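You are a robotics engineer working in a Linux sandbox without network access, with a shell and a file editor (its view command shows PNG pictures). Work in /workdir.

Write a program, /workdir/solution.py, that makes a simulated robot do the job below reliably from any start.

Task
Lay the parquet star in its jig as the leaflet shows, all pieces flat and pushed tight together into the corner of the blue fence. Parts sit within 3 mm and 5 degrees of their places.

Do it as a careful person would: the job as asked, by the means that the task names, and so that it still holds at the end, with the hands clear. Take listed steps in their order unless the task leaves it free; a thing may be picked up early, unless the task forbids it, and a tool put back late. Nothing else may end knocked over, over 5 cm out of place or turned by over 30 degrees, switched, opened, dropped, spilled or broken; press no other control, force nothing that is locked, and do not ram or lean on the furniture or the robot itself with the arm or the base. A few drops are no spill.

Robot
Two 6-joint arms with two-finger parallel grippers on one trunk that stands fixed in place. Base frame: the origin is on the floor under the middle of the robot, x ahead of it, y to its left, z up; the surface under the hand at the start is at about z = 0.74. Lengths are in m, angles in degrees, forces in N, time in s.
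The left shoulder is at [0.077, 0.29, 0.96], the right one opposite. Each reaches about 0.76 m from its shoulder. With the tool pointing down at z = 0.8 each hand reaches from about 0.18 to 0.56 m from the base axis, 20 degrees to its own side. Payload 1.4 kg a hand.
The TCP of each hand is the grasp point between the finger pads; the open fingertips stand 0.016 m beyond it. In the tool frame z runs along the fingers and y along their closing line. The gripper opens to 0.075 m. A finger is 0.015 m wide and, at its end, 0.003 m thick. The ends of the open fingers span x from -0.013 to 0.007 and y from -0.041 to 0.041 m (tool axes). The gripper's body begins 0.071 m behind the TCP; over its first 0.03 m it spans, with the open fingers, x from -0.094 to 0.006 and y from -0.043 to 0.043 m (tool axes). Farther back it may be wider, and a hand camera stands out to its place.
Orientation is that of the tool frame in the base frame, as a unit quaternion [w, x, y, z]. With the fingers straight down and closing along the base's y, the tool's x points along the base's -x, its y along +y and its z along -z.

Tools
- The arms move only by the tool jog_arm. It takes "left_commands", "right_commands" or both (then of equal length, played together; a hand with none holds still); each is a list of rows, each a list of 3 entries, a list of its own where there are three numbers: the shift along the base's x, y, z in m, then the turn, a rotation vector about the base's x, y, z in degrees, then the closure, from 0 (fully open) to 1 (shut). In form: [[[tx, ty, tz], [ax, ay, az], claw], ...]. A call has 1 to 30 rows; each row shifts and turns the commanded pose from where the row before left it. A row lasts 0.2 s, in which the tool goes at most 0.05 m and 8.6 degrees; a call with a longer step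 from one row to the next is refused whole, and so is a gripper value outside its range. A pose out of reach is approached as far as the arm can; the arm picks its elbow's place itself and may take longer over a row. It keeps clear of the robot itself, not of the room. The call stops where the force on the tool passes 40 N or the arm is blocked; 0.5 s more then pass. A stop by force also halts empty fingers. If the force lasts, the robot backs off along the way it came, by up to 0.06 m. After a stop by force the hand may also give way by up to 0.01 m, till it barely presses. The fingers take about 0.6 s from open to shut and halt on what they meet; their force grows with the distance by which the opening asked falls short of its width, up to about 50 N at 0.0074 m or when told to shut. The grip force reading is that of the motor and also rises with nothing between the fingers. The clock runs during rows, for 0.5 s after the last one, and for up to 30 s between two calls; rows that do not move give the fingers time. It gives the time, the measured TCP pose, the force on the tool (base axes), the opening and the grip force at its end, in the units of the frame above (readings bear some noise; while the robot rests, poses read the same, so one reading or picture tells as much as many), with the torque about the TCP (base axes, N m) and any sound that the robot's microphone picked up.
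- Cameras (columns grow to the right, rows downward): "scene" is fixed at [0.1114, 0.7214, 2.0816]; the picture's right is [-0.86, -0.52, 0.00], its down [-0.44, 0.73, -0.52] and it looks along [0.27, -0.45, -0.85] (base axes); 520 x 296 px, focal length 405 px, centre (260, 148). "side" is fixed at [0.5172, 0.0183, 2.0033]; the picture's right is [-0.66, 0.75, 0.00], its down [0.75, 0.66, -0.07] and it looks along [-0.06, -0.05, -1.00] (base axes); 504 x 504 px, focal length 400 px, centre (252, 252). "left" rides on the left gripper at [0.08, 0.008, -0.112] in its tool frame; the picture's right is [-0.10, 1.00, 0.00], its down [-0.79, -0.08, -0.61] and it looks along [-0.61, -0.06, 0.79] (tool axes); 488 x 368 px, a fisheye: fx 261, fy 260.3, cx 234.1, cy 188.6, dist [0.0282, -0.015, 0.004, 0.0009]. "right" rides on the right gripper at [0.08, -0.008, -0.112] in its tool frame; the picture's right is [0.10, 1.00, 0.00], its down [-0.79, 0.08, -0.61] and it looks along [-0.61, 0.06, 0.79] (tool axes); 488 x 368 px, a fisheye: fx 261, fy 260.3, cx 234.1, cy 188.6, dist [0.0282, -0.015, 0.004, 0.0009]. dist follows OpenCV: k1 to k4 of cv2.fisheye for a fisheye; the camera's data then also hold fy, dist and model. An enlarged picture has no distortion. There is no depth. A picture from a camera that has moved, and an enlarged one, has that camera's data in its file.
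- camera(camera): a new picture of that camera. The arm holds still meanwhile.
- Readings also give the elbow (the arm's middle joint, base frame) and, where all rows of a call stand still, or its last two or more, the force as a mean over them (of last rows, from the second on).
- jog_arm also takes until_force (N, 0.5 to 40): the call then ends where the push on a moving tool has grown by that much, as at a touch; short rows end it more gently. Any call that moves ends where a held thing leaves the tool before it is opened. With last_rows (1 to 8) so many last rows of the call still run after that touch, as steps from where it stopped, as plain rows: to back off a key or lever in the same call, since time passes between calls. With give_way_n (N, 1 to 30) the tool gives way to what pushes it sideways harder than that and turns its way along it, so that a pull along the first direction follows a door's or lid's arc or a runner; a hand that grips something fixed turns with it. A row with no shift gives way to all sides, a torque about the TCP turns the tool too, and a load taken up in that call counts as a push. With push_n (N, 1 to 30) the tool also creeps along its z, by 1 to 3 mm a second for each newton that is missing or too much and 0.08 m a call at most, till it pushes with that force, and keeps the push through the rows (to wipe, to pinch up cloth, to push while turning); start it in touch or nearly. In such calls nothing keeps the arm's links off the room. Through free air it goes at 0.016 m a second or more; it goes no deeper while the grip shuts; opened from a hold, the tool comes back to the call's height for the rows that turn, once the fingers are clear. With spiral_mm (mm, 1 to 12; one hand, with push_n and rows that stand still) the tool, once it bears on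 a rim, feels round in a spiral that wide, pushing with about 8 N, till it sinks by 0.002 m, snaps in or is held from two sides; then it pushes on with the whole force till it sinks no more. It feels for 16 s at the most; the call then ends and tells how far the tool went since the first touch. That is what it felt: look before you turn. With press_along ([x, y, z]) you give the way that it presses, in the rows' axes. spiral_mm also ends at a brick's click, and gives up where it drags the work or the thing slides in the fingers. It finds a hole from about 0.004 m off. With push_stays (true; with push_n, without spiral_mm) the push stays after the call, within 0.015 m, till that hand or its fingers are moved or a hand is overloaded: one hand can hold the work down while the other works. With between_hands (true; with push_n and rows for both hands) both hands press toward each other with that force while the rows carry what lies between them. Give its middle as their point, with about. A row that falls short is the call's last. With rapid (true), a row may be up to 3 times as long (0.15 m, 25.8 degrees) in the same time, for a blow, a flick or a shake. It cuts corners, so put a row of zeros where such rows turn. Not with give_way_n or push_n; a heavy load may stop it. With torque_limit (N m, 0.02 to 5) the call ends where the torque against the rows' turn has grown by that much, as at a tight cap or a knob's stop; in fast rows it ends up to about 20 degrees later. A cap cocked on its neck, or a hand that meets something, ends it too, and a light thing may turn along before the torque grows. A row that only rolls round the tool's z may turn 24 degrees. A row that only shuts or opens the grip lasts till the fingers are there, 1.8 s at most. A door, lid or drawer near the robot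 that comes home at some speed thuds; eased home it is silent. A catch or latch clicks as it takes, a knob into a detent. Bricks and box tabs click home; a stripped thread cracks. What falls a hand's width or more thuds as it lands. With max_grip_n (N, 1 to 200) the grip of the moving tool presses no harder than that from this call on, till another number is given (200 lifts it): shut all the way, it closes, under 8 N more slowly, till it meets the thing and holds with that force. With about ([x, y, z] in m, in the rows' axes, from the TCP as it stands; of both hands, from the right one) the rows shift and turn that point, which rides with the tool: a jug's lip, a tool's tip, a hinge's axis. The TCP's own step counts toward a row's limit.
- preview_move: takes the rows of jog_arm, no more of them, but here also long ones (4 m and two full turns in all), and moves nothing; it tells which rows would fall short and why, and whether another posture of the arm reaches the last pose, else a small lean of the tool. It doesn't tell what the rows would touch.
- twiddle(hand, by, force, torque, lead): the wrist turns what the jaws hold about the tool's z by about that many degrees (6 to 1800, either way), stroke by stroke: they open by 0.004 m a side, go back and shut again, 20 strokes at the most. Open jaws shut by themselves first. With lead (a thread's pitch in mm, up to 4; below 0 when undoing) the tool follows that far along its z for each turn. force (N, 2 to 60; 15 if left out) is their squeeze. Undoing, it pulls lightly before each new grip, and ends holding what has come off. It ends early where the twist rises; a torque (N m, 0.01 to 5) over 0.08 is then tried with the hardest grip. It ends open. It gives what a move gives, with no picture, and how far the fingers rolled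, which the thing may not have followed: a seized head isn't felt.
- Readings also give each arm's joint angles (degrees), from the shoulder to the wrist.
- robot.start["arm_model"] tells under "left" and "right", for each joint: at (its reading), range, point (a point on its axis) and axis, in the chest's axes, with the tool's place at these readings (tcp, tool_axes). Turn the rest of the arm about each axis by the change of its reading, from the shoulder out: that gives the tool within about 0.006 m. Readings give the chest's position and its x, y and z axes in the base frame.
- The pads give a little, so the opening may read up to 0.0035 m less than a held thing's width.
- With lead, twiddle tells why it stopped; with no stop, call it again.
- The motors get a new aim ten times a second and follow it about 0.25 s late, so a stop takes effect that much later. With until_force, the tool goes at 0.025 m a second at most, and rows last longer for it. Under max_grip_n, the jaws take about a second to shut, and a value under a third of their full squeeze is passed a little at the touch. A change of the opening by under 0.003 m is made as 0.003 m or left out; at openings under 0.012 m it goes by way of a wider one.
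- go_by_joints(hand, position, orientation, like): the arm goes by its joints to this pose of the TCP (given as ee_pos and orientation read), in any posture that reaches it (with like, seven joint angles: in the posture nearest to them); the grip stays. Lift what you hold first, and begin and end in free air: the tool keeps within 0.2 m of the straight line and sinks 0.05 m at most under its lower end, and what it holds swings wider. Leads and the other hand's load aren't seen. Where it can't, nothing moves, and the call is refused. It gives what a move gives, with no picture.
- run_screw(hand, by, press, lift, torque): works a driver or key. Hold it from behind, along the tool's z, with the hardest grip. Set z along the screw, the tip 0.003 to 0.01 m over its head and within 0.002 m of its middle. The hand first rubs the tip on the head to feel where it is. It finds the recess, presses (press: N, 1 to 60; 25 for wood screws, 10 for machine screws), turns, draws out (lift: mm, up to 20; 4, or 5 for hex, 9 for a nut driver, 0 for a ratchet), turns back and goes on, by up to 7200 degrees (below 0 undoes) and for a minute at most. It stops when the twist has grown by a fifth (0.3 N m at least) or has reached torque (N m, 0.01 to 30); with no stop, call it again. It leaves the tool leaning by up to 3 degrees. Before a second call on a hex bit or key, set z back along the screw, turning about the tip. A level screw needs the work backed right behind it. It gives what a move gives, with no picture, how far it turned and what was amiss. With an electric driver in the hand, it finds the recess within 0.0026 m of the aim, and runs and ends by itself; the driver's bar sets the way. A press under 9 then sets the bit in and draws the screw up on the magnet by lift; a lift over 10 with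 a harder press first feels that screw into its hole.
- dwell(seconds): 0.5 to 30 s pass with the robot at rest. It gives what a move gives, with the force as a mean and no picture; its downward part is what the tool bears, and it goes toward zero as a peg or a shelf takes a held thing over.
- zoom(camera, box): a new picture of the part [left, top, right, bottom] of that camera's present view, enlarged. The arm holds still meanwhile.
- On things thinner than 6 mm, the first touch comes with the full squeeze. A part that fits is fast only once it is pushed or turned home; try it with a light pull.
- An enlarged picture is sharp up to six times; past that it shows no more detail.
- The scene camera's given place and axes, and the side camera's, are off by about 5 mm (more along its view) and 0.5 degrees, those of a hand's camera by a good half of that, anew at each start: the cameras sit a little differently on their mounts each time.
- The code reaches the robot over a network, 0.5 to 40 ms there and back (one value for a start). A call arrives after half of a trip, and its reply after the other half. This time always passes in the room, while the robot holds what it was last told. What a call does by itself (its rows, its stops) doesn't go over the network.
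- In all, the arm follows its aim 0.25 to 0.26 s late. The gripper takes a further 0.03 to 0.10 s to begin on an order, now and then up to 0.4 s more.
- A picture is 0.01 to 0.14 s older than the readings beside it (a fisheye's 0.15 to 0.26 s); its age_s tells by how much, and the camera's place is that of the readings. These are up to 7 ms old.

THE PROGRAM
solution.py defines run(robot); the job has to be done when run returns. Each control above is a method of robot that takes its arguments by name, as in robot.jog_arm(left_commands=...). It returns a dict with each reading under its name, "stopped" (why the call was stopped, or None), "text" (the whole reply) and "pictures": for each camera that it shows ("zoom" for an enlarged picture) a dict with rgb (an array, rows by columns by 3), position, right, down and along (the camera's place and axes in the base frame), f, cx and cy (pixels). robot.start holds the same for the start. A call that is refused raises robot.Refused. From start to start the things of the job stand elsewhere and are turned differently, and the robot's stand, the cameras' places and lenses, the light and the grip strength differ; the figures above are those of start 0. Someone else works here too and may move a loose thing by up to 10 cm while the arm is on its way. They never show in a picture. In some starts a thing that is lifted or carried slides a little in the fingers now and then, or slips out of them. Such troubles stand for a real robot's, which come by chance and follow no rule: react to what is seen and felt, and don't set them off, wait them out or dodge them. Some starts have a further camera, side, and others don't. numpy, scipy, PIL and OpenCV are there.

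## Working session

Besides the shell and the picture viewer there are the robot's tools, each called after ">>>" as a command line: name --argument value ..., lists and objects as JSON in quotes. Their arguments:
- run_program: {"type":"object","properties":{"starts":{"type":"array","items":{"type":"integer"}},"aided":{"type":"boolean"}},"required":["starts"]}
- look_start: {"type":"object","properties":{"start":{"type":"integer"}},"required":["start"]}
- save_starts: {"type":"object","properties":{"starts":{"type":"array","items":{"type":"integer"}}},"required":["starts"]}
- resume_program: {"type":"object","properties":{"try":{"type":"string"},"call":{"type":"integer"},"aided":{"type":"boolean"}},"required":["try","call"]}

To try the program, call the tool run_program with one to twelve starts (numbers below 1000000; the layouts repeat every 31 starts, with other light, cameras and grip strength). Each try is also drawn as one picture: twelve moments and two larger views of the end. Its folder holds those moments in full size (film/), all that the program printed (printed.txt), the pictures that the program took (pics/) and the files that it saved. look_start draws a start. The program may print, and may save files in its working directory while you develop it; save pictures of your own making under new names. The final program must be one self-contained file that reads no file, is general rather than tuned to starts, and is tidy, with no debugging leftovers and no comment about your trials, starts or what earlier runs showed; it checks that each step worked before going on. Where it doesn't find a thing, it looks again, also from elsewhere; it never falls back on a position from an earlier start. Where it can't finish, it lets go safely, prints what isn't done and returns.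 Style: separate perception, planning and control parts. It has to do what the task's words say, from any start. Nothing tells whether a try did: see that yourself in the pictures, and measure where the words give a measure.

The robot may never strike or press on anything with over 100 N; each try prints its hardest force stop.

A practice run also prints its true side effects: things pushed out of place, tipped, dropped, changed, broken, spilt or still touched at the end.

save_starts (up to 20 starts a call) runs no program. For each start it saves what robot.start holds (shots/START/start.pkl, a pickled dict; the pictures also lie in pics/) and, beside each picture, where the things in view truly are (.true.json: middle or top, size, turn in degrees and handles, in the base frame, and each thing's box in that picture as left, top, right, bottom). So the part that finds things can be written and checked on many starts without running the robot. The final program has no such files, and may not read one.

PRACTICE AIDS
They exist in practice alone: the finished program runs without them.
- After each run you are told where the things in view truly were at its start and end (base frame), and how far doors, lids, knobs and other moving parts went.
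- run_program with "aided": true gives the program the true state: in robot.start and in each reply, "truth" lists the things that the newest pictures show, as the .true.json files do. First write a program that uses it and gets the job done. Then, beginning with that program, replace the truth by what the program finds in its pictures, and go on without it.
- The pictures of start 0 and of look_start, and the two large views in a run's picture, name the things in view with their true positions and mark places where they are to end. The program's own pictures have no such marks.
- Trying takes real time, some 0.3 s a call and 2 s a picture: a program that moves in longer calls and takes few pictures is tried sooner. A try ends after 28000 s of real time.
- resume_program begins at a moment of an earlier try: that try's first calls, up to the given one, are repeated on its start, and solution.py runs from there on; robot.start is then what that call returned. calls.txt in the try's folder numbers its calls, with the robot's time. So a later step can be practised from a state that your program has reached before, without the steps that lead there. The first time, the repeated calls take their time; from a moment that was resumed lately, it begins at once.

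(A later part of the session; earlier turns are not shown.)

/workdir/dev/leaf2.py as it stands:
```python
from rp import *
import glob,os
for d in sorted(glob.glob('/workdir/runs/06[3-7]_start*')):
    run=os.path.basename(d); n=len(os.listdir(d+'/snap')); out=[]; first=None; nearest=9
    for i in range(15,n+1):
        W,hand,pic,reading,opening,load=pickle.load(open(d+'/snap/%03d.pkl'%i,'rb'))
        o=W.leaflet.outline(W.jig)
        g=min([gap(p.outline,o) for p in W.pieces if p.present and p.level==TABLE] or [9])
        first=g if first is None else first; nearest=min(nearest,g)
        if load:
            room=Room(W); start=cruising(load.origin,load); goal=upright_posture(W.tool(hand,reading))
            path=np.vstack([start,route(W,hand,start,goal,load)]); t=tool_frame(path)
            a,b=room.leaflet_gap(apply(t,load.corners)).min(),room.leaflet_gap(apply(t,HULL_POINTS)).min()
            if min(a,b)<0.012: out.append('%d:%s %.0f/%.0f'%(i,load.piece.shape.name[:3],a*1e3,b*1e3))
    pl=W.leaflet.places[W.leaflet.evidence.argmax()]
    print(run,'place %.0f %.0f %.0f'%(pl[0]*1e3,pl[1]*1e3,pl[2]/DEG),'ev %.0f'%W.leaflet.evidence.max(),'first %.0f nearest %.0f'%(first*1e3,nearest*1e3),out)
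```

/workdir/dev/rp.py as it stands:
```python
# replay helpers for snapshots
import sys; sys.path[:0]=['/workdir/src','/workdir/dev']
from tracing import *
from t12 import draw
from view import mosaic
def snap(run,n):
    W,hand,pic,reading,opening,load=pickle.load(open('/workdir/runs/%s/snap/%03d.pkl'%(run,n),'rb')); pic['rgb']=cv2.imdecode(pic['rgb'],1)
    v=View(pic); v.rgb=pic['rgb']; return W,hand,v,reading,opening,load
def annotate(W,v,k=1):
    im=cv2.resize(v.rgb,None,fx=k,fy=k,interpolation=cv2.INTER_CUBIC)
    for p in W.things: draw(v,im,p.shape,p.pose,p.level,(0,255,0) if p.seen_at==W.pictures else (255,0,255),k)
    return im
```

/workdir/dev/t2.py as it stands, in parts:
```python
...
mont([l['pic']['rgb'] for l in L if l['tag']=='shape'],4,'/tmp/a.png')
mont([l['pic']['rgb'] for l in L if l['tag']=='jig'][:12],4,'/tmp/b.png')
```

View /tmp/a.png

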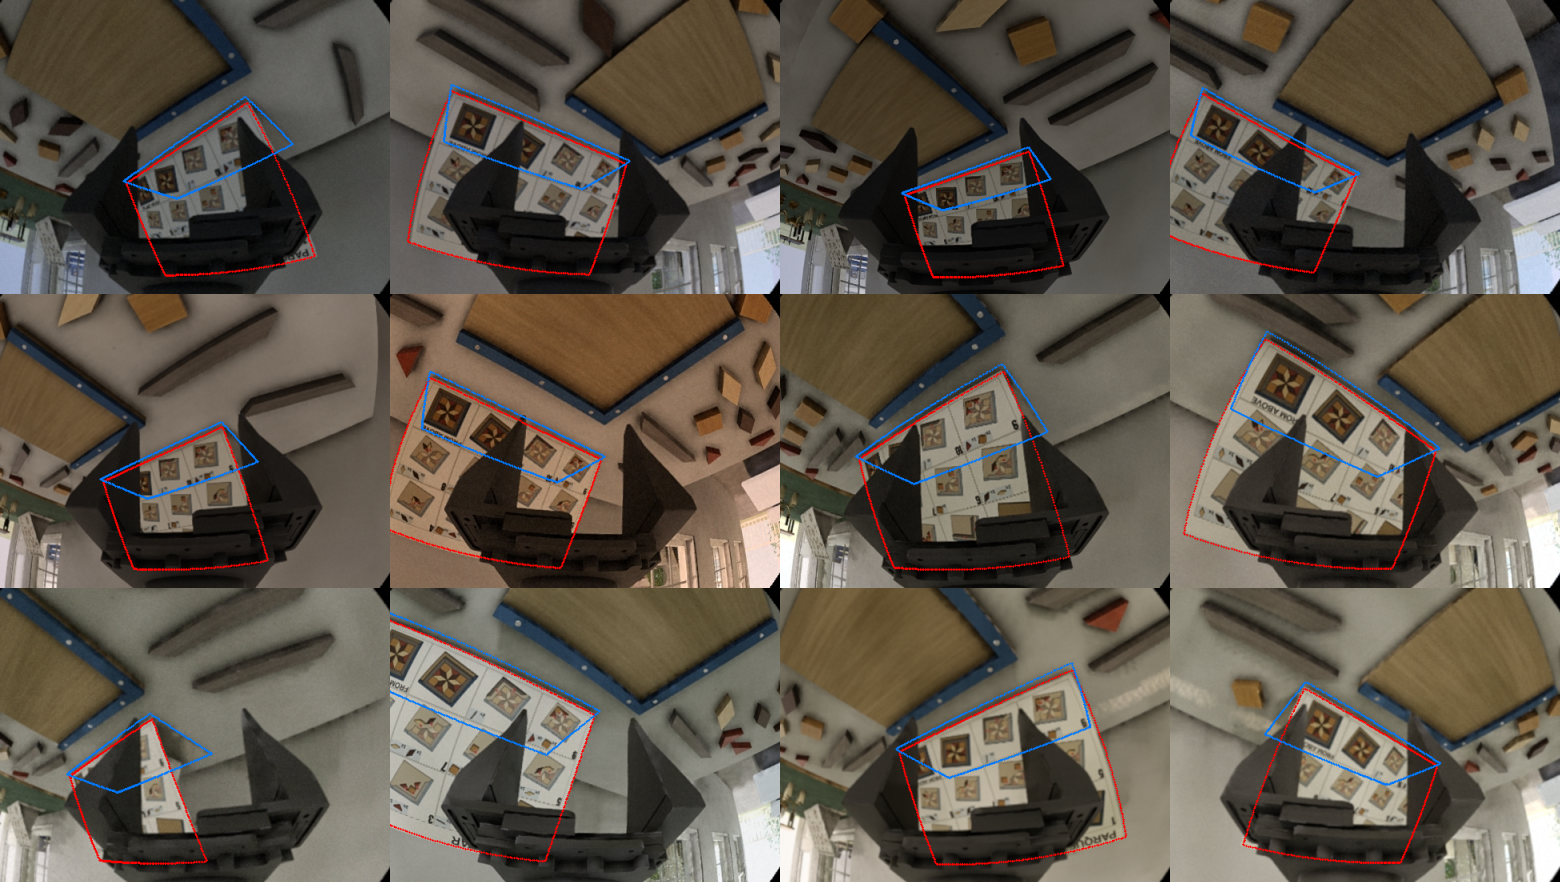

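>>> run_program --starts '[199,203,172,208,200,217,218,219,220,233,245,247]'

```text
start 199: the program ran to its end; ended at 1743 s after 623 calls; force stops 0; side effects: none; picture: runs/068_start199/film.png
truly, at the start (base frame, m): maple diamond middle [0.268, 0.165, 0.749], turned -52.0 degrees; walnut diamond middle [0.294, -0.115, 0.749], turned -119.0 degrees; maple diamond middle [0.359, 0.273, 0.749], turned -91.0 degrees; walnut diamond middle [0.432, -0.146, 0.749], turned 8.0 degrees; maple diamond middle [0.354, -0.245, 0.749], turned 52.0 degrees; walnut diamond middle [0.426, 0.51, 0.749], turned 88.0 degrees; maple diamond middle [0.382, -0.409, 0.749], turned -101.0 degrees; walnut diamond middle [0.311, 0.411, 0.749], turned -96.0 degrees; oak square middle [0.483, 0.245, 0.749], turned -98.0 degrees; cherry triangle middle [0.439, 0.419, 0.749], turned -1.0 degrees; ash border strip middle [0.568, 0.35, 0.749], turned -89.0 degrees; oak square middle [0.717, -0.279, 0.749], turned 117.0 degrees; cherry triangle middle [0.489, -0.348, 0.749], turned 161.0 degrees; ash border strip middle [0.575, -0.278, 0.749], turned -88.0 degrees; oak square middle [0.487, 0.338, 0.749], turned -176.0 degrees; cherry triangle middle [0.545, 0.546, 0.749], turned 92.0 degrees
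truly, at the end (base frame, m): maple diamond middle [0.425, 0.032, 0.761], turned -158.0 degrees; walnut diamond middle [0.452, 0.005, 0.761], turned -113.0 degrees; maple diamond middle [0.518, 0.071, 0.761], turned 23.0 degrees; walnut diamond middle [0.518, 0.032, 0.761], turned -23.0 degrees; maple diamond middle [0.491, 0.005, 0.761], turned -68.0 degrees; walnut diamond middle [0.491, 0.098, 0.761], turned 68.0 degrees; maple diamond middle [0.452, 0.098, 0.761], turned -67.0 degrees; walnut diamond middle [0.425, 0.071, 0.761], turned 158.0 degrees; oak square middle [0.406, 0.117, 0.761], turned -180.0 degrees; cherry triangle middle [0.472, -0.023, 0.761], turned 0.0 degrees; ash border strip middle [0.578, 0.051, 0.761], turned 90.0 degrees; oak square middle [0.405, -0.014, 0.761], turned 180.0 degrees; cherry triangle middle [0.471, 0.125, 0.761], turned -180.0 degrees; ash border strip middle [0.471, 0.158, 0.761], turned 180.0 degrees; oak square middle [0.537, 0.117, 0.761], turned -180.0 degrees; cherry triangle middle [0.397, 0.052, 0.761], turned -90.0 degrees
DONE {'carry': 21, 'push': 32, 'fetch': 5} cpu 144 max err 1.2

start 203: the program ran to its end; ended at 1984 s after 729 calls; force stops 0; side effects: none; picture: runs/068_start203/film.png
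truly, at the start (base frame, m): maple diamond middle [0.278, 0.115, 0.749], turned -72.0 degrees; walnut diamond middle [0.483, -0.143, 0.749], turned 63.0 degrees; maple diamond middle [0.309, 0.313, 0.749], turned -173.0 degrees; walnut diamond middle [0.381, -0.183, 0.749], turned -92.0 degrees; maple diamond middle [0.298, -0.185, 0.749], turned 114.0 degrees; walnut diamond middle [0.314, 0.534, 0.749], turned 57.0 degrees; maple diamond middle [0.35, -0.289, 0.749], turned 171.0 degrees; walnut diamond middle [0.389, 0.389, 0.749], turned -16.0 degrees; oak square middle [0.429, 0.245, 0.749], turned -91.0 degrees; cherry triangle middle [0.429, 0.463, 0.749], turned -179.0 degrees; ash border strip middle [0.565, 0.355, 0.749], turned -90.0 degrees; oak square middle [0.285, -0.052, 0.749], turned -127.0 degrees; cherry triangle middle [0.603, -0.461, 0.749], turned 29.0 degrees; ash border strip middle [0.565, -0.255, 0.749], turned -90.0 degrees; oak square middle [0.503, 0.346, 0.749], turned -104.0 degrees; cherry triangle middle [0.49, 0.545, 0.749], turned -91.0 degrees
truly, at the end (base frame, m): maple diamond middle [0.424, 0.032, 0.761], turned -157.0 degrees; walnut diamond middle [0.452, 0.005, 0.761], turned 68.0 degrees; maple diamond middle [0.452, 0.098, 0.761], turned 113.0 degrees; walnut diamond middle [0.491, 0.098, 0.761], turned -112.0 degrees; maple diamond middle [0.518, 0.071, 0.761], turned -158.0 degrees; walnut diamond middle [0.518, 0.032, 0.761], turned -23.0 degrees; maple diamond middle [0.491, 0.005, 0.761], turned -68.0 degrees; walnut diamond middle [0.425, 0.071, 0.761], turned -23.0 degrees; oak square middle [0.406, 0.117, 0.761], turned -90.0 degrees; cherry triangle middle [0.471, 0.125, 0.761], turned -180.0 degrees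; ash border strip middle [0.578, 0.051, 0.761], turned 90.0 degrees; oak square middle [0.406, -0.015, 0.761], turned 0.0 degrees; cherry triangle middle [0.397, 0.052, 0.761], turned -89.0 degrees; ash border strip middle [0.471, 0.158, 0.761], turned -180.0 degrees; oak square middle [0.537, 0.117, 0.761], turned -90.0 degrees; cherry triangle middle [0.545, 0.051, 0.761], turned 90.0 degrees
DONE {'carry': 22, 'push': 35, 'fetch': 2} cpu 158 max err 1.4

start 172: the program ran to its end; ended at 2217 s after 820 calls; force stops 1, the hardest at 42 N; side effects: none; picture: runs/068_start172/film.png
truly, at the start (base frame, m): maple diamond middle [0.278, 0.115, 0.749], turned -72.0 degrees; walnut diamond middle [0.483, -0.143, 0.749], turned 63.0 degrees; maple diamond middle [0.309, 0.313, 0.749], turned -173.0 degrees; walnut diamond middle [0.381, -0.183, 0.749], turned -92.0 degrees; maple diamond middle [0.298, -0.185, 0.749], turned 114.0 degrees; walnut diamond middle [0.314, 0.534, 0.749], turned 57.0 degrees; maple diamond middle [0.35, -0.289, 0.749], turned 171.0 degrees; walnut diamond middle [0.389, 0.389, 0.749], turned -16.0 degrees; oak square middle [0.429, 0.245, 0.749], turned -91.0 degrees; cherry triangle middle [0.429, 0.463, 0.749], turned -179.0 degrees; ash border strip middle [0.565, 0.355, 0.749], turned -90.0 degrees; oak square middle [0.285, -0.052, 0.749], turned -127.0 degrees; cherry triangle middle [0.603, -0.461, 0.749], turned 29.0 degrees; ash border strip middle [0.565, -0.255, 0.749], turned -90.0 degrees; oak square middle [0.503, 0.346, 0.749], turned -104.0 degrees; cherry triangle middle [0.49, 0.545, 0.749], turned -91.0 degrees
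truly, at the end (base frame, m): maple diamond middle [0.425, 0.032, 0.761], turned -157.0 degrees; walnut diamond middle [0.424, 0.071, 0.761], turned -22.0 degrees; maple diamond middle [0.452, 0.098, 0.761], turned 112.0 degrees; walnut diamond middle [0.452, 0.005, 0.761], turned -112.0 degrees; maple diamond middle [0.518, 0.071, 0.761], turned -158.0 degrees; walnut diamond middle [0.518, 0.032, 0.761], turned -23.0 degrees; maple diamond middle [0.491, 0.005, 0.761], turned -68.0 degrees; walnut diamond middle [0.491, 0.098, 0.761], turned -113.0 degrees; oak square middle [0.405, 0.117, 0.761], turned -90.0 degrees; cherry triangle middle [0.471, 0.125, 0.761], turned -180.0 degrees; ash border strip middle [0.578, 0.051, 0.761], turned 90.0 degrees; oak square middle [0.406, -0.015, 0.761], turned 0.0 degrees; cherry triangle middle [0.397, 0.051, 0.761], turned -90.0 degrees; ash border strip middle [0.471, 0.158, 0.761], turned -180.0 degrees; oak square middle [0.537, 0.117, 0.761], turned -90.0 degrees; cherry triangle middle [0.545, 0.052, 0.761], turned 90.0 degrees
DONE {'search': 1, 'carry': 24, 'push': 41, 'anew': 1, 'fetch': 2} cpu 193 max err 1.3

start 208: the program ran to its end; ended at 1970 s after 716 calls; force stops 0; side effects: none; picture: runs/068_start208/film.png
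truly, at the start (base frame, m): maple diamond middle [0.249, 0.123, 0.749], turned -130.0 degrees; walnut diamond middle [0.25, -0.32, 0.749], turned 60.0 degrees; maple diamond middle [0.371, 0.107, 0.749], turned 176.0 degrees; walnut diamond middle [0.25, -0.195, 0.749], turned -71.0 degrees; maple diamond middle [0.274, -0.466, 0.749], turned 36.0 degrees; walnut diamond middle [0.243, 0.251, 0.749], turned -142.0 degrees; maple diamond middle [0.498, -0.591, 0.749], turned -161.0 degrees; walnut diamond middle [0.359, 0.229, 0.749], turned -101.0 degrees; oak square middle [0.409, 0.392, 0.749], turned -7.0 degrees; cherry triangle middle [0.787, 0.162, 0.749], turned -84.0 degrees; ash border strip middle [0.515, 0.205, 0.749], turned -90.0 degrees; oak square middle [0.411, -0.46, 0.749], turned 121.0 degrees; cherry triangle middle [0.662, -0.472, 0.749], turned -91.0 degrees; ash border strip middle [0.513, -0.408, 0.749], turned -84.0 degrees; oak square middle [0.446, 0.2, 0.749], turned 53.0 degrees; cherry triangle middle [0.316, 0.372, 0.749], turned 176.0 degrees
truly, at the end (base frame, m): maple diamond middle [0.375, -0.118, 0.761], turned -158.0 degrees; walnut diamond middle [0.468, -0.118, 0.761], turned -23.0 degrees; maple diamond middle [0.468, -0.079, 0.761], turned -158.0 degrees; walnut diamond middle [0.402, -0.145, 0.761], turned 67.0 degrees; maple diamond middle [0.441, -0.145, 0.761], turned -68.0 degrees; walnut diamond middle [0.374, -0.079, 0.761], turned 158.0 degrees; maple diamond middle [0.402, -0.052, 0.761], turned 112.0 degrees; walnut diamond middle [0.441, -0.052, 0.761], turned -113.0 degrees; oak square middle [0.356, -0.164, 0.761], turned 180.0 degrees; cherry triangle middle [0.347, -0.099, 0.761], turned -90.0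 degrees; ash border strip middle [0.421, 0.008, 0.761], turned 180.0 degrees; oak square middle [0.487, -0.164, 0.761], turned 90.0 degrees; cherry triangle middle [0.421, -0.172, 0.761], turned 0.0 degrees; ash border strip middle [0.528, -0.099, 0.761], turned 90.0 degrees; oak square middle [0.356, -0.033, 0.761], turned 0.0 degrees; cherry triangle middle [0.421, -0.025, 0.761], turned -180.0 degrees
DONE {'carry': 20, 'push': 43, 'fetch': 11} cpu 166 max err 1.1

start 200: the program ran to its end; ended at 1701 s after 645 calls; force stops 0; side effects: none; picture: runs/068_start200/film.png
truly, at the start (base frame, m): maple diamond middle [0.236, 0.284, 0.749], turned 38.0 degrees; walnut diamond middle [0.247, -0.21, 0.749], turned 76.0 degrees; maple diamond middle [0.333, 0.295, 0.749], turned -80.0 degrees; walnut diamond middle [0.347, -0.172, 0.749], turned 85.0 degrees; maple diamond middle [0.307, -0.456, 0.749], turned 153.0 degrees; walnut diamond middle [0.255, 0.491, 0.749], turned -110.0 degrees; maple diamond middle [0.341, -0.321, 0.749], turned -95.0 degrees; walnut diamond middle [0.34, 0.417, 0.749], turned -87.0 degrees; oak square middle [0.425, 0.296, 0.749], turned -150.0 degrees; cherry triangle middle [0.429, 0.397, 0.749], turned 23.0 degrees; ash border strip middle [0.515, 0.349, 0.749], turned -92.0 degrees; oak square middle [0.433, -0.173, 0.749], turned -97.0 degrees; cherry triangle middle [0.519, -0.485, 0.749], turned 92.0 degrees; ash border strip middle [0.513, -0.302, 0.749], turned -92.0 degrees; oak square middle [0.622, 0.545, 0.749], turned 88.0 degrees; cherry triangle middle [0.385, 0.568, 0.749], turned 135.0 degrees
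truly, at the end (base frame, m): maple diamond middle [0.375, 0.032, 0.761], turned 23.0 degrees; walnut diamond middle [0.402, 0.005, 0.761], turned 68.0 degrees; maple diamond middle [0.468, 0.071, 0.761], turned 22.0 degrees; walnut diamond middle [0.441, 0.098, 0.761], turned 68.0 degrees; maple diamond middle [0.441, 0.005, 0.761], turned -68.0 degrees; walnut diamond middle [0.374, 0.071, 0.761], turned 158.0 degrees; maple diamond middle [0.402, 0.098, 0.761], turned -67.0 degrees; walnut diamond middle [0.468, 0.032, 0.761], turned 157.0 degrees; oak square middle [0.487, 0.117, 0.761], turned -180.0 degrees; cherry triangle middle [0.421, -0.023, 0.761], turned 0.0 degrees; ash border strip middle [0.528, 0.051, 0.761], turned 90.0 degrees; oak square middle [0.487, -0.015, 0.761], turned 180.0 degrees; cherry triangle middle [0.421, 0.125, 0.761], turned -180.0 degrees; ash border strip middle [0.421, 0.158, 0.761], turned -180.0 degrees; oak square middle [0.356, -0.015, 0.761], turned 0.0 degrees; cherry triangle middle [0.495, 0.051, 0.761], turned 90.0 degrees
DONE {'carry': 20, 'push': 32, 'fetch': 1} cpu 152 max err 1.2

start 217: the program ran to its end; ended at 1803 s after 661 calls; force stops 1, the hardest at 47 N; side effects: none; picture: runs/068_start217/film.png
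truly, at the start (base frame, m): maple diamond middle [0.348, 0.192, 0.749], turned -89.0 degrees; walnut diamond middle [0.294, -0.284, 0.749], turned -91.0 degrees; maple diamond middle [0.3, -0.109, 0.749], turned -67.0 degrees; walnut diamond middle [0.452, -0.273, 0.749], turned -81.0 degrees; maple diamond middle [0.326, -0.421, 0.749], turned -84.0 degrees; walnut diamond middle [0.294, 0.362, 0.749], turned -44.0 degrees; maple diamond middle [0.39, -0.42, 0.749], turned -92.0 degrees; walnut diamond middle [0.405, 0.343, 0.749], turned -89.0 degrees; oak square middle [0.423, 0.159, 0.749], turned -91.0 degrees; cherry triangle middle [0.48, 0.324, 0.749], turned 0.0 degrees; ash border strip middle [0.551, 0.271, 0.749], turned -90.0 degrees; oak square middle [0.571, -0.252, 0.749], turned -137.0 degrees; cherry triangle middle [0.477, -0.382, 0.749], turned -25.0 degrees; ash border strip middle [0.562, -0.43, 0.749], turned 91.0 degrees; oak square middle [0.467, 0.24, 0.749], turned -103.0 degrees; cherry triangle middle [0.509, 0.457, 0.749], turned -157.0 degrees
truly, at the end (base frame, m): maple diamond middle [0.452, -0.002, 0.761], turned -67.0 degrees; walnut diamond middle [0.425, -0.029, 0.761], turned -22.0 degrees; maple diamond middle [0.424, -0.068, 0.761], turned 22.0 degrees; walnut diamond middle [0.518, -0.068, 0.761], turned -22.0 degrees; maple diamond middle [0.491, -0.095, 0.761], turned -68.0 degrees; walnut diamond middle [0.452, -0.095, 0.761], turned -112.0 degrees; maple diamond middle [0.518, -0.029, 0.761], turned 23.0 degrees; walnut diamond middle [0.491, -0.002, 0.761], turned -112.0 degrees; oak square middle [0.406, 0.017, 0.761], turned -90.0 degrees; cherry triangle middle [0.471, -0.122, 0.761], turned 0.0 degrees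; ash border strip middle [0.471, 0.058, 0.761], turned 180.0 degrees; oak square middle [0.537, -0.114, 0.761], turned -180.0 degrees; cherry triangle middle [0.545, -0.049, 0.761], turned 90.0 degrees; ash border strip middle [0.578, -0.049, 0.761], turned 90.0 degrees; oak square middle [0.405, -0.114, 0.761], turned 180.0 degrees; cherry triangle middle [0.471, 0.025, 0.761], turned -180.0 degrees
DONE {'carry': 22, 'push': 35, 'fetch': 4} cpu 151 max err 0.6

start 218: the program ran to its end; ended at 2192 s after 803 calls; force stops 1, the hardest at 42 N; side effects: none; picture: runs/068_start218/film.png
truly, at the start (base frame, m): maple diamond middle [0.317, 0.29, 0.749], turned -104.0 degrees; walnut diamond middle [0.305, -0.194, 0.749], turned -91.0 degrees; maple diamond middle [0.403, 0.281, 0.749], turned 80.0 degrees; walnut diamond middle [0.365, -0.196, 0.749], turned -88.0 degrees; maple diamond middle [0.383, -0.417, 0.749], turned -70.0 degrees; walnut diamond middle [0.308, 0.413, 0.749], turned -91.0 degrees; maple diamond middle [0.725, -0.295, 0.749], turned -51.0 degrees; walnut diamond middle [0.405, 0.464, 0.749], turned 91.0 degrees; oak square middle [0.275, 0.091, 0.749], turned -18.0 degrees; cherry triangle middle [0.68, 0.377, 0.749], turned 75.0 degrees; ash border strip middle [0.554, 0.336, 0.749], turned -98.0 degrees; oak square middle [0.305, -0.302, 0.749], turned 22.0 degrees; cherry triangle middle [0.467, -0.115, 0.749], turned -45.0 degrees; ash border strip middle [0.558, -0.244, 0.749], turned 94.0 degrees; oak square middle [0.475, 0.383, 0.749], turned -102.0 degrees; cherry triangle middle [0.405, 0.58, 0.749], turned 131.0 degrees
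truly, at the end (base frame, m): maple diamond middle [0.452, 0.098, 0.761], turned -67.0 degrees; walnut diamond middle [0.452, 0.005, 0.761], turned -113.0 degrees; maple diamond middle [0.518, 0.071, 0.761], turned -158.0 degrees; walnut diamond middle [0.424, 0.071, 0.761], turned -22.0 degrees; maple diamond middle [0.49, 0.005, 0.761], turned -68.0 degrees; walnut diamond middle [0.518, 0.032, 0.761], turned 158.0 degrees; maple diamond middle [0.424, 0.032, 0.761], turned 22.0 degrees; walnut diamond middle [0.491, 0.098, 0.761], turned -112.0 degrees; oak square middle [0.405, -0.014, 0.761], turned 90.0 degrees; cherry triangle middle [0.471, -0.022, 0.761], turned 0.0 degrees; ash border strip middle [0.578, 0.051, 0.761], turned 90.0 degrees; oak square middle [0.405, 0.117, 0.761], turned -180.0 degrees; cherry triangle middle [0.397, 0.052, 0.761], turned -90.0 degrees; ash border strip middle [0.471, 0.158, 0.761], turned 180.0 degrees; oak square middle [0.537, 0.117, 0.761], turned 180.0 degrees; cherry triangle middle [0.545, 0.051, 0.761], turned 90.0 degrees
DONE {'carry': 22, 'push': 41, 'fetch': 4} cpu 191 max err 0.9

start 219: the program ran to its end; ended at 2146 s after 754 calls; force stops 0; side effects: none; picture: runs/068_start219/film.png
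truly, at the start (base frame, m): maple diamond middle [0.322, 0.235, 0.749], turned -94.0 degrees; walnut diamond middle [0.303, -0.312, 0.749], turned -85.0 degrees; maple diamond middle [0.302, -0.038, 0.749], turned 116.0 degrees; walnut diamond middle [0.394, -0.263, 0.749], turned -72.0 degrees; maple diamond middle [0.317, -0.453, 0.749], turned -97.0 degrees; walnut diamond middle [0.404, 0.508, 0.749], turned 60.0 degrees; maple diamond middle [0.407, -0.394, 0.749], turned -78.0 degrees; walnut diamond middle [0.38, 0.357, 0.749], turned -71.0 degrees; oak square middle [0.465, 0.187, 0.749], turned -109.0 degrees; cherry triangle middle [0.774, 0.312, 0.749], turned -56.0 degrees; ash border strip middle [0.552, 0.319, 0.749], turned -90.0 degrees; oak square middle [0.486, -0.218, 0.749], turned -96.0 degrees; cherry triangle middle [0.694, -0.406, 0.749], turned -39.0 degrees; ash border strip middle [0.572, -0.299, 0.749], turned -93.0 degrees; oak square middle [0.477, 0.312, 0.749], turned -35.0 degrees; cherry triangle middle [0.284, 0.389, 0.749], turned -174.0 degrees
truly, at the end (base frame, m): maple diamond middle [0.452, 0.048, 0.761], turned -68.0 degrees; walnut diamond middle [0.452, -0.045, 0.761], turned -113.0 degrees; maple diamond middle [0.425, -0.018, 0.761], turned 22.0 degrees; walnut diamond middle [0.518, -0.018, 0.761], turned -23.0 degrees; maple diamond middle [0.491, -0.045, 0.761], turned -68.0 degrees; walnut diamond middle [0.491, 0.048, 0.761], turned -113.0 degrees; maple diamond middle [0.518, 0.021, 0.761], turned 22.0 degrees; walnut diamond middle [0.425, 0.021, 0.761], turned -22.0 degrees; oak square middle [0.406, -0.064, 0.761], turned 90.0 degrees; cherry triangle middle [0.397, 0.001, 0.761], turned -90.0 degrees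; ash border strip middle [0.578, 0.001, 0.761], turned 90.0 degrees; oak square middle [0.537, -0.065, 0.761], turned 180.0 degrees; cherry triangle middle [0.545, 0.001, 0.761], turned 90.0 degrees; ash border strip middle [0.471, 0.108, 0.761], turned 180.0 degrees; oak square middle [0.537, 0.067, 0.761], turned 180.0 degrees; cherry triangle middle [0.471, -0.073, 0.761], turned 0.0 degrees
DONE {'carry': 22, 'push': 35, 'fetch': 5} cpu 180 max err 0.7

start 220: the program ran to its end; ended at 2398 s after 842 calls; force stops 0; side effects: none; picture: runs/068_start220/film.png
truly, at the start (base frame, m): maple diamond middle [0.354, 0.179, 0.749], turned -61.0 degrees; walnut diamond middle [0.332, -0.187, 0.749], turned -89.0 degrees; maple diamond middle [0.44, 0.185, 0.749], turned -92.0 degrees; walnut diamond middle [0.418, -0.242, 0.749], turned -65.0 degrees; maple diamond middle [0.388, -0.366, 0.749], turned -105.0 degrees; walnut diamond middle [0.334, 0.041, 0.749], turned 64.0 degrees; maple diamond middle [0.371, -0.475, 0.749], turned -7.0 degrees; walnut diamond middle [0.372, 0.328, 0.749], turned -171.0 degrees; oak square middle [0.515, 0.165, 0.749], turned -82.0 degrees; cherry triangle middle [0.368, 0.476, 0.749], turned 9.0 degrees; ash border strip middle [0.625, 0.276, 0.749], turned -89.0 degrees; oak square middle [0.511, -0.26, 0.749], turned -35.0 degrees; cherry triangle middle [0.484, -0.591, 0.749], turned -79.0 degrees; ash border strip middle [0.591, -0.363, 0.749], turned -92.0 degrees; oak square middle [0.516, 0.284, 0.749], turned -127.0 degrees; cherry triangle middle [0.468, 0.447, 0.749], turned -103.0 degrees
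truly, at the end (base frame, m): maple diamond middle [0.541, -0.095, 0.761], turned -68.0 degrees; walnut diamond middle [0.475, -0.029, 0.761], turned -22.0 degrees; maple diamond middle [0.502, -0.002, 0.761], turned -67.0 degrees; walnut diamond middle [0.568, -0.068, 0.761], turned -23.0 degrees; maple diamond middle [0.568, -0.029, 0.761], turned 22.0 degrees; walnut diamond middle [0.541, -0.002, 0.761], turned 68.0 degrees; maple diamond middle [0.475, -0.068, 0.761], turned 22.0 degrees; walnut diamond middle [0.502, -0.095, 0.761], turned 67.0 degrees; oak square middle [0.456, -0.114, 0.761], turned 180.0 degrees; cherry triangle middle [0.448, -0.049, 0.761], turned -90.0 degrees; ash border strip middle [0.521, 0.058, 0.761], turned 0.0 degrees; oak square middle [0.587, 0.017, 0.761], turned -90.0 degrees; cherry triangle middle [0.595, -0.049, 0.761], turned 90.0 degrees; ash border strip middle [0.628, -0.049, 0.761], turned 90.0 degrees; oak square middle [0.455, 0.017, 0.761], turned -90.0 degrees; cherry triangle middle [0.521, -0.122, 0.761], turned 0.0 degrees
DONE {'carry': 25, 'push': 37, 'fetch': 3, 'seek': 3, 'rescue': 2} cpu 201 max err 1.6

start 233: the program ran to its end; ended at 1946 s after 715 calls; force stops 0; side effects: none; picture: runs/068_start233/film.png
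truly, at the start (base frame, m): maple diamond middle [0.288, 0.273, 0.749], turned 29.0 degrees; walnut diamond middle [0.324, -0.171, 0.749], turned 88.0 degrees; maple diamond middle [0.394, 0.269, 0.749], turned -71.0 degrees; walnut diamond middle [0.399, -0.205, 0.749], turned -85.0 degrees; maple diamond middle [0.389, -0.464, 0.749], turned -107.0 degrees; walnut diamond middle [0.598, 0.567, 0.749], turned 57.0 degrees; maple diamond middle [0.48, -0.444, 0.749], turned 104.0 degrees; walnut diamond middle [0.362, 0.39, 0.749], turned -115.0 degrees; oak square middle [0.484, 0.269, 0.749], turned -104.0 degrees; cherry triangle middle [0.474, 0.464, 0.749], turned 63.0 degrees; ash border strip middle [0.57, 0.376, 0.749], turned -87.0 degrees; oak square middle [0.476, -0.168, 0.749], turned -167.0 degrees; cherry triangle middle [0.753, -0.223, 0.749], turned -61.0 degrees; ash border strip middle [0.565, -0.255, 0.749], turned -90.0 degrees; oak square middle [0.485, 0.354, 0.749], turned -110.0 degrees; cherry triangle middle [0.385, 0.573, 0.749], turned -22.0 degrees
truly, at the end (base frame, m): maple diamond middle [0.424, 0.032, 0.761], turned -158.0 degrees; walnut diamond middle [0.425, 0.071, 0.761], turned -22.0 degrees; maple diamond middle [0.518, 0.071, 0.761], turned 23.0 degrees; walnut diamond middle [0.518, 0.032, 0.761], turned -23.0 degrees; maple diamond middle [0.452, 0.098, 0.761], turned -67.0 degrees; walnut diamond middle [0.452, 0.004, 0.761], turned 67.0 degrees; maple diamond middle [0.491, 0.005, 0.761], turned 112.0 degrees; walnut diamond middle [0.491, 0.098, 0.761], turned 68.0 degrees; oak square middle [0.406, 0.117, 0.761], turned -180.0 degrees; cherry triangle middle [0.472, -0.023, 0.761], turned 0.0 degrees; ash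 border strip middle [0.578, 0.051, 0.761], turned 90.0 degrees; oak square middle [0.537, -0.014, 0.761], turned 180.0 degrees; cherry triangle middle [0.396, 0.053, 0.761], turned -90.0 degrees; ash border strip middle [0.471, 0.158, 0.761], turned -180.0 degrees; oak square middle [0.537, 0.117, 0.761], turned -90.0 degrees; cherry triangle middle [0.545, 0.051, 0.761], turned 90.0 degrees
DONE {'carry': 21, 'push': 37, 'fetch': 6} cpu 168 max err 0.9

start 245: the program ran to its end; ended at 1934 s after 722 calls; force stops 0; side effects: none; picture: runs/068_start245/film.png
truly, at the start (base frame, m): maple diamond middle [0.282, 0.204, 0.749], turned -114.0 degrees; walnut diamond middle [0.261, 0.048, 0.749], turned 63.0 degrees; maple diamond middle [0.394, 0.281, 0.749], turned -81.0 degrees; walnut diamond middle [0.289, -0.306, 0.749], turned -78.0 degrees; maple diamond middle [0.355, -0.414, 0.749], turned -16.0 degrees; walnut diamond middle [0.293, 0.36, 0.749], turned 79.0 degrees; maple diamond middle [0.49, -0.504, 0.749], turned 1.0 degrees; walnut diamond middle [0.471, 0.354, 0.749], turned -89.0 degrees; oak square middle [0.469, 0.242, 0.749], turned -98.0 degrees; cherry triangle middle [0.318, 0.508, 0.749], turned -25.0 degrees; ash border strip middle [0.541, 0.33, 0.749], turned -89.0 degrees; oak square middle [0.477, -0.203, 0.749], turned -81.0 degrees; cherry triangle middle [0.474, -0.411, 0.749], turned -168.0 degrees; ash border strip middle [0.561, -0.289, 0.749], turned -93.0 degrees; oak square middle [0.698, 0.277, 0.749], turned -163.0 degrees; cherry triangle middle [0.404, 0.515, 0.749], turned 102.0 degrees
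truly, at the end (base frame, m): maple diamond middle [0.425, -0.018, 0.761], turned -157.0 degrees; walnut diamond middle [0.452, -0.045, 0.761], turned 68.0 degrees; maple diamond middle [0.452, 0.048, 0.761], turned -67.0 degrees; walnut diamond middle [0.425, 0.021, 0.761], turned -22.0 degrees; maple diamond middle [0.491, -0.045, 0.761], turned 112.0 degrees; walnut diamond middle [0.518, -0.018, 0.761], turned 157.0 degrees; maple diamond middle [0.518, 0.021, 0.761], turned 22.0 degrees; walnut diamond middle [0.491, 0.048, 0.761], turned -112.0 degrees; oak square middle [0.537, 0.067, 0.761], turned -90.0 degrees; cherry triangle middle [0.471, -0.072, 0.761], turned 0.0 degrees; ash border strip middle [0.578, 0.001, 0.761], turned 90.0 degrees; oak square middle [0.537, -0.064, 0.761], turned -90.0 degrees; cherry triangle middle [0.471, 0.075, 0.761], turned -180.0 degrees; ash border strip middle [0.471, 0.108, 0.761], turned -180.0 degrees; oak square middle [0.406, -0.064, 0.761], turned 90.0 degrees; cherry triangle middle [0.545, 0.001, 0.761], turned 90.0 degrees
DONE {'carry': 24, 'push': 36, 'fetch': 2} cpu 170 max err 1.3

start 247: the program ran to its end; ended at 2078 s after 763 calls; force stops 0; side effects: none; picture: runs/068_start247/film.png
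truly, at the start (base frame, m): maple diamond middle [0.305, 0.219, 0.749], turned -89.0 degrees; walnut diamond middle [0.292, -0.213, 0.749], turned -74.0 degrees; maple diamond middle [0.431, 0.232, 0.749], turned -61.0 degrees; walnut diamond middle [0.398, -0.495, 0.749], turned -81.0 degrees; maple diamond middle [0.275, -0.427, 0.749], turned 94.0 degrees; walnut diamond middle [0.306, 0.377, 0.749], turned 95.0 degrees; maple diamond middle [0.357, -0.328, 0.749], turned -178.0 degrees; walnut diamond middle [0.378, 0.382, 0.749], turned -79.0 degrees; oak square middle [0.704, 0.301, 0.749], turned 129.0 degrees; cherry triangle middle [0.475, 0.365, 0.749], turned 3.0 degrees; ash border strip middle [0.563, 0.296, 0.749], turned -97.0 degrees; oak square middle [0.411, -0.195, 0.749], turned -54.0 degrees; cherry triangle middle [0.743, -0.274, 0.749], turned -33.0 degrees; ash border strip middle [0.556, -0.418, 0.749], turned 87.0 degrees; oak square middle [0.358, 0.504, 0.749], turned 147.0 degrees; cherry triangle middle [0.569, 0.512, 0.749], turned -151.0 degrees
truly, at the end (base frame, m): maple diamond middle [0.452, 0.048, 0.761], turned -67.0 degrees; walnut diamond middle [0.452, -0.045, 0.761], turned -113.0 degrees; maple diamond middle [0.518, 0.021, 0.761], turned 22.0 degrees; walnut diamond middle [0.518, -0.018, 0.761], turned -23.0 degrees; maple diamond middle [0.425, -0.018, 0.761], turned -158.0 degrees; walnut diamond middle [0.424, 0.021, 0.761], turned 158.0 degrees; maple diamond middle [0.491, -0.045, 0.761], turned 112.0 degrees; walnut diamond middle [0.491, 0.048, 0.761], turned -112.0 degrees; oak square middle [0.405, -0.064, 0.761], turned 0.0 degrees; cherry triangle middle [0.471, -0.073, 0.761], turned 0.0 degrees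; ash border strip middle [0.578, 0.001, 0.761], turned 90.0 degrees; oak square middle [0.404, 0.067, 0.761], turned 90.0 degrees; cherry triangle middle [0.397, 0.001, 0.761], turned -91.0 degrees; ash border strip middle [0.471, 0.108, 0.761], turned 180.0 degrees; oak square middle [0.537, 0.067, 0.761], turned 180.0 degrees; cherry triangle middle [0.545, 0.001, 0.761], turned 90.0 degrees
DONE {'carry': 21, 'push': 37, 'fetch': 5} cpu 168 max err 1.0
```

```bash
cd /workdir/dev; cat > ends.py <<'EOF'
# first and last film frame of runs, side by side
import sys,glob,cv2,numpy as np
ims=[]
for d in sys.argv[1:]:
    f=sorted(glob.glob(d+'/film/*.png')); a,b=cv2.imread(f[0]),cv2.imread(f[-1]); h,w=a.shape[:2]
    c=lambda i: cv2.resize(i[:, w//4:w*9//10],(260,int(260*h/(w*9//10-w//4))),interpolation=cv2.INTER_AREA)
    im=np.hstack([c(a),c(b)]); cv2.putText(im,d.split('/')[-1],(3,14),0,.5,(0,255,255),1); ims.append(np.pad(im,((2,2),(3,3),(0,0))))
while len(ims)%3: ims.append(ims[0]*0)
cv2.imwrite('/tmp/b.png',np.vstack([np.hstack(ims[i:i+3]) for i in range(0,len(ims),3)]))
EOF
python ends.py ../runs/068_*; cat corners.py; cd ../runs; for d in 068_*; do echo $d $(grep -c "picked False" $d/log.txt) $(grep -c "lower False" $d/log.txt); done; grep -B4 -A3 STOPPED 068_*/log.txt | cut -c1-190; cd ../dev; python leaf2.py 2>/dev/null | head -0; sed -i 's/06\[3-7\]/068/' leaf2.py; python leaf2.py
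```

```text
# mosaic of the last four enlarged hand pictures (the review's corners) of each run
import sys,glob,json,cv2,numpy as np
rows=[]
for d in sys.argv[1:]:
    fs=[f for f in sorted(glob.glob(d+'/pics/*_zoom.json'),key=lambda f:int(f.split('/')[-1].split('_')[0])) if json.load(open(f))['position'][2]<1.4][-4:]
    ims=[cv2.resize(cv2.imread(f[:-4]+'png'),(488,488)) for f in fs]
    ims=[np.clip(i.astype(np.float32)*95/np.median(i),0,255).astype(np.uint8) for i in ims]
    row=np.hstack(ims); cv2.putText(row,d.rstrip('/').split('/')[-1],(5,20),0,.7,(0,255,255),2); rows.append(row)
cv2.imwrite('/tmp/a.png',np.vstack(rows))
068_start172 0 1
068_start199 0 0
068_start200 0 0
068_start203 0 1
068_start208 0 0
068_start217 0 0
068_start218 0 0
068_start219 0 0
068_start220 1 0
068_start233 0 0
068_start245 0 1
068_start247 0 0
068_start172/log.txt- 496    pushed (498,94,68) miss [ 0.73 -0.27] 0.3 | T1(0.1,-2.0,-0.1) T2(-7.5,-0.1,-0.2)
068_start172/log.txt- 504       pic 78 r tip [ 1.98 -2.04 -0.09] seen 11 0.84 J0.71 
068_start172/log.txt- 506 PUSH right t7 (471,128,179) (429,131,762 h63 t49 r0) open 0 by [16. 15.] gain 5.0 expect (477,129,180)
068_start172/log.txt- 509     lower True [3.2  2.33 4.55] sent [-3.73 -1.59 -4.  ] F [-2.  -4.   8.7]
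068_start172/log.txt: 510    STOPPED stopped in row 6 (right hand): the force on the tool passed its limit at 42 N (the readings are from after the stop); the commanded pose is now the measu
068_start172/log.txt- 511     stroke lag [0. 0. 0.] F [ 0.5 -0.1  2.3]
068_start172/log.txt- 514       pic 79 r tip [-1.82  2.14  0.06] seen 12 0.87 J0.80 
068_start172/log.txt- 514    pushed (475,128,180) miss [-1.44 -0.26] 0.0 | T1(-0.2,-1.4,0.3) T2(-3.3,-0.0,0.1)
--
068_start172/log.txt- 898 CARRY right s5 (292,-54,53) (290,-52,744 h-37 t0 r0) open 72 -> (-202,-196,-180) final cost 1.7
068_start172/log.txt- 901     lower True [-0.75  0.14 -1.58] sent [-2.16 -1.54  1.77] F [ 1.6  1.7 -1.5]
068_start172/log.txt- 902     shut 53.7
068_start172/log.txt- 902     picked True 53.7
068_start172/log.txt: 907    STOPPED stopped in row 1 (right hand): the held thing left the tool; the commanded pose is now the measured one
068_start172/log.txt- 910       pic 126 r tip [ 1.63 -2.02  1.23] seen 13 0.92  s5 moved 8
068_start172/log.txt- 910    carried False off [-4.5  -5.28] -16.5
068_start172/log.txt- 910 CARRY right s5 (392,-32,163) (392,-33,758 h73 t12 r0) open 71 -> (-202,-196,-180) final cost 1.4
--
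068_start217/log.txt- 532    pushed (427,-35,157) miss [-0.92 -0.33] 0.4 | D3(0.5,-0.8,-1.1) S2(0.1,-1.5,-0.2) D6(-1.6,0.0,0.5)
068_start217/log.txt- 536       pic 77 r tip [ 0.12 -0.72 -0.48] seen 13 0.88 J0.73 
068_start217/log.txt- 538 PUSH right s11 (539,-124,-1) (504,-144,762 h3 t51 r0) open 27 by [18. 12.] gain 0.9 expect (540,-122,-1)
068_start217/log.txt- 541     lower True [-1.94 -1.35  1.13] sent [0. 0. 0.] F [-1.7 -0.9  1.5]
068_start217/log.txt: 542    STOPPED stopped in row 6 (right hand): the force on the tool passed its limit at 47 N (the readings are from after the stop); the commanded pose is now the measu
068_start217/log.txt- 543     stroke lag [0. 0. 0.] F [-0.4  0.2  2.7]
068_start217/log.txt- 547       pic 78 r tip [0.08 0.62 0.33] seen 13 0.87 J0.84 
068_start217/log.txt- 547    pushed (539,-123,-1) miss [-0.56 -0.86] -0.2 | S2(-0.3,-1.2,-0.3) D6(-1.3,0.0,0.7)
--
068_start218/log.txt- 136       unpropped r2 0.88
068_start218/log.txt- 136    pushed (567,43,92) miss [0.8  7.11] -1.0 | A(-5.2,-5.1,2.0)
068_start218/log.txt- 137 PUSH right r2 (567,43,92) (558,-66,762 h44 t46 r0) open 21 by [22. 21.] gain 6.5 expect (572,48,90)
068_start218/log.txt- 140     lower True [0.66 2.62 2.85] sent [-0.4  -0.56 -4.  ] F [-3.5 -1.8  9.5]
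068_start218/log.txt: 141    STOPPED stopped in row 8 (right hand): the force on the tool passed its limit at 42 N (the readings are from after the stop); the commanded pose is now the measu
068_start218/log.txt- 142     stroke lag [0. 0. 0.] F [-0.7 -2.1  9.1]
068_start218/log.txt- 147       pic 21 r tip [ 0.32  0.43 -0.34] seen 6 0.78 J0.91 
068_start218/log.txt- 148       pic 22 r tip [-0.03 -0.1  -0.  ] seen 2 0.87 J0.88 
--
068_start220/log.txt- 170 CARRY left r3 (595,259,-73) (596,256,748 h-73 t35 r0) open 46 -> (-208,-147,-81) STAGE cost 7.6
068_start220/log.txt- 173     lower True [0.68 0.78 2.43] sent [0. 0. 0.] F [-3.1 -1.2  0.9]
068_start220/log.txt- 173     shut 26.9
068_start220/log.txt- 173     picked True 26.9
068_start220/log.txt: 176    STOPPED stopped in row 19 (left hand): the held thing left the tool; the commanded pose is now the measured one
068_start220/log.txt- 181       pic 24 l tip [-0.04 -0.9   0.55] seen 5 0.84 J0.59 LOST r3 0.81
068_start220/log.txt- 183       pic 25 l tip [ 0.45 -1.21  0.01] seen 4 0.86  
068_start220/log.txt- 187       pic 26 l tip [-0.53 -0.67 -0.28] seen 6 0.82 J0.58 
--
068_start220/log.txt-1286 CARRY right r5 (389,-249,138) (388,-248,746 h-42 t12 r0) open 46 -> (-253,-130,-90) final cost 2.3
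068_start220/log.txt-1289     lower True [-0.43 -0.87  2.26] sent [0. 0. 0.] F [0.2 0.7 1.2]
068_start220/log.txt-1290     shut 26.7
068_start220/log.txt-1290     picked True 26.7
068_start220/log.txt:1291    STOPPED stopped in row 7 (right hand): the held thing left the tool; the commanded pose is now the measured one
068_start220/log.txt-1294       pic 159 r tip [-0.33  1.21  0.9 ] seen 3 0.89  r5 moved 8
068_start220/log.txt-1294    carried False off [  -9.52 -196.05] -128.1
068_start220/log.txt-1294 CARRY right r5 (384,-249,143) (383,-249,746 h-37 t12 r0) open 46 -> (-253,-130,-90) final cost 2.3
--
068_start245/log.txt-  93 CARRY left r2 (542,340,-88) (542,344,749 h92 t45 r0) open 46 -> (-29,-133,90) final cost 3.5
068_start245/log.txt-  96     lower True [-1.01 -0.23  0.58] sent [0. 0. 0.] F [0.  0.5 1.6]
068_start245/log.txt-  97     shut 27.0
068_start245/log.txt-  97     picked True 27.0
068_start245/log.txt:  99    STOPPED stopped in row 20 (left hand): the held thing left the tool; the commanded pose is now the measured one
068_start245/log.txt- 104       pic 16 l tip [ 0.37 -0.51 -0.19] seen 5 0.87 J0.92 r2 moved 38
068_start245/log.txt- 107       stray r2 1 (567,289,z9 n1.00) 1.44 flat
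068_start245/log.txt- 107    carried False off [  3.39 290.03] 165.8
--
068_start245/log.txt- 769     aimed t10 True 0.89 [ 1.24  0.81 -0.24]
068_start245/log.txt- 771     lower True [ 0.32  0.03 -0.61] sent [-0.23  2.64 -2.31] F [-1.2 -2.7  1.4]
068_start245/log.txt- 772     shut 37.4
068_start245/log.txt- 772     picked True 37.4
068_start245/log.txt: 774    STOPPED stopped in row 16 (left hand): the held thing left the tool; the commanded pose is now the measured one
068_start245/log.txt- 778       pic 105 l tip [ 1.86 -0.72 -1.07] seen 2 0.88  t10 moved 29
068_start245/log.txt- 778    carried False off [-113.23  580.05] -26.1
068_start245/log.txt- 778 CARRY left t10 (344,486,-23) (349,491,748 h-23 t35 r0) open 57 -> (-121,-231,0) final cost 2.9
--
068_start245/log.txt-1029 CARRY right r12 (608,-246,-111) (609,-244,748 h69 t35 r0) open 46 -> (-253,-130,-90) final cost 2.7
068_start245/log.txt-1032     lower True [ 1.32 -0.21 -0.87] sent [ 1.31 -3.17  0.11] F [-5.1  1.2  0.6]
068_start245/log.txt-1033     shut 27.0
068_start245/log.txt-1033     picked True 27.0
068_start245/log.txt:1034    STOPPED stopped in row 6 (right hand): the held thing left the tool; the commanded pose is now the measured one
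068_start245/log.txt-1040       pic 134 r tip [-0.03  0.08 -0.53] seen 1 0.71  r12 moved 8
068_start245/log.txt-1044       stray r12 1 (604,-244,z9 n1.00) 1.38 flat
068_start245/log.txt-1044    carried False off [ 244.44 -263.22] -28.6
068_start172 place 112 -228 7 ev 80 first 40 nearest 38 []
068_start199 place 70 -151 5 ev 99 first 31 nearest 31 []
068_start200 place 70 -228 -2 ev 108 first 16 nearest 14 ['117:ash 34/12']
068_start203 place 112 -221 7 ev 125 first 42 nearest 42 []
068_start208 place 77 -165 5 ev 132 first 37 nearest 13 []
068_start217 place 112 -109 -7 ev 79 first 33 nearest 33 []
068_start218 place 119 -109 -5 ev 109 first 34 nearest 34 []
068_start219 place 119 -95 5 ev 114 first 21 nearest 15 []
068_start220 place 98 -151 5 ev 140 first 62 nearest 61 []
068_start233 place 84 -109 -2 ev 120 first 32 nearest 24 []
068_start245 place 112 -144 -2 ev 104 first 33 nearest 32 []
068_start247 place 98 -116 7 ev 120 first 17 nearest 16 []
```

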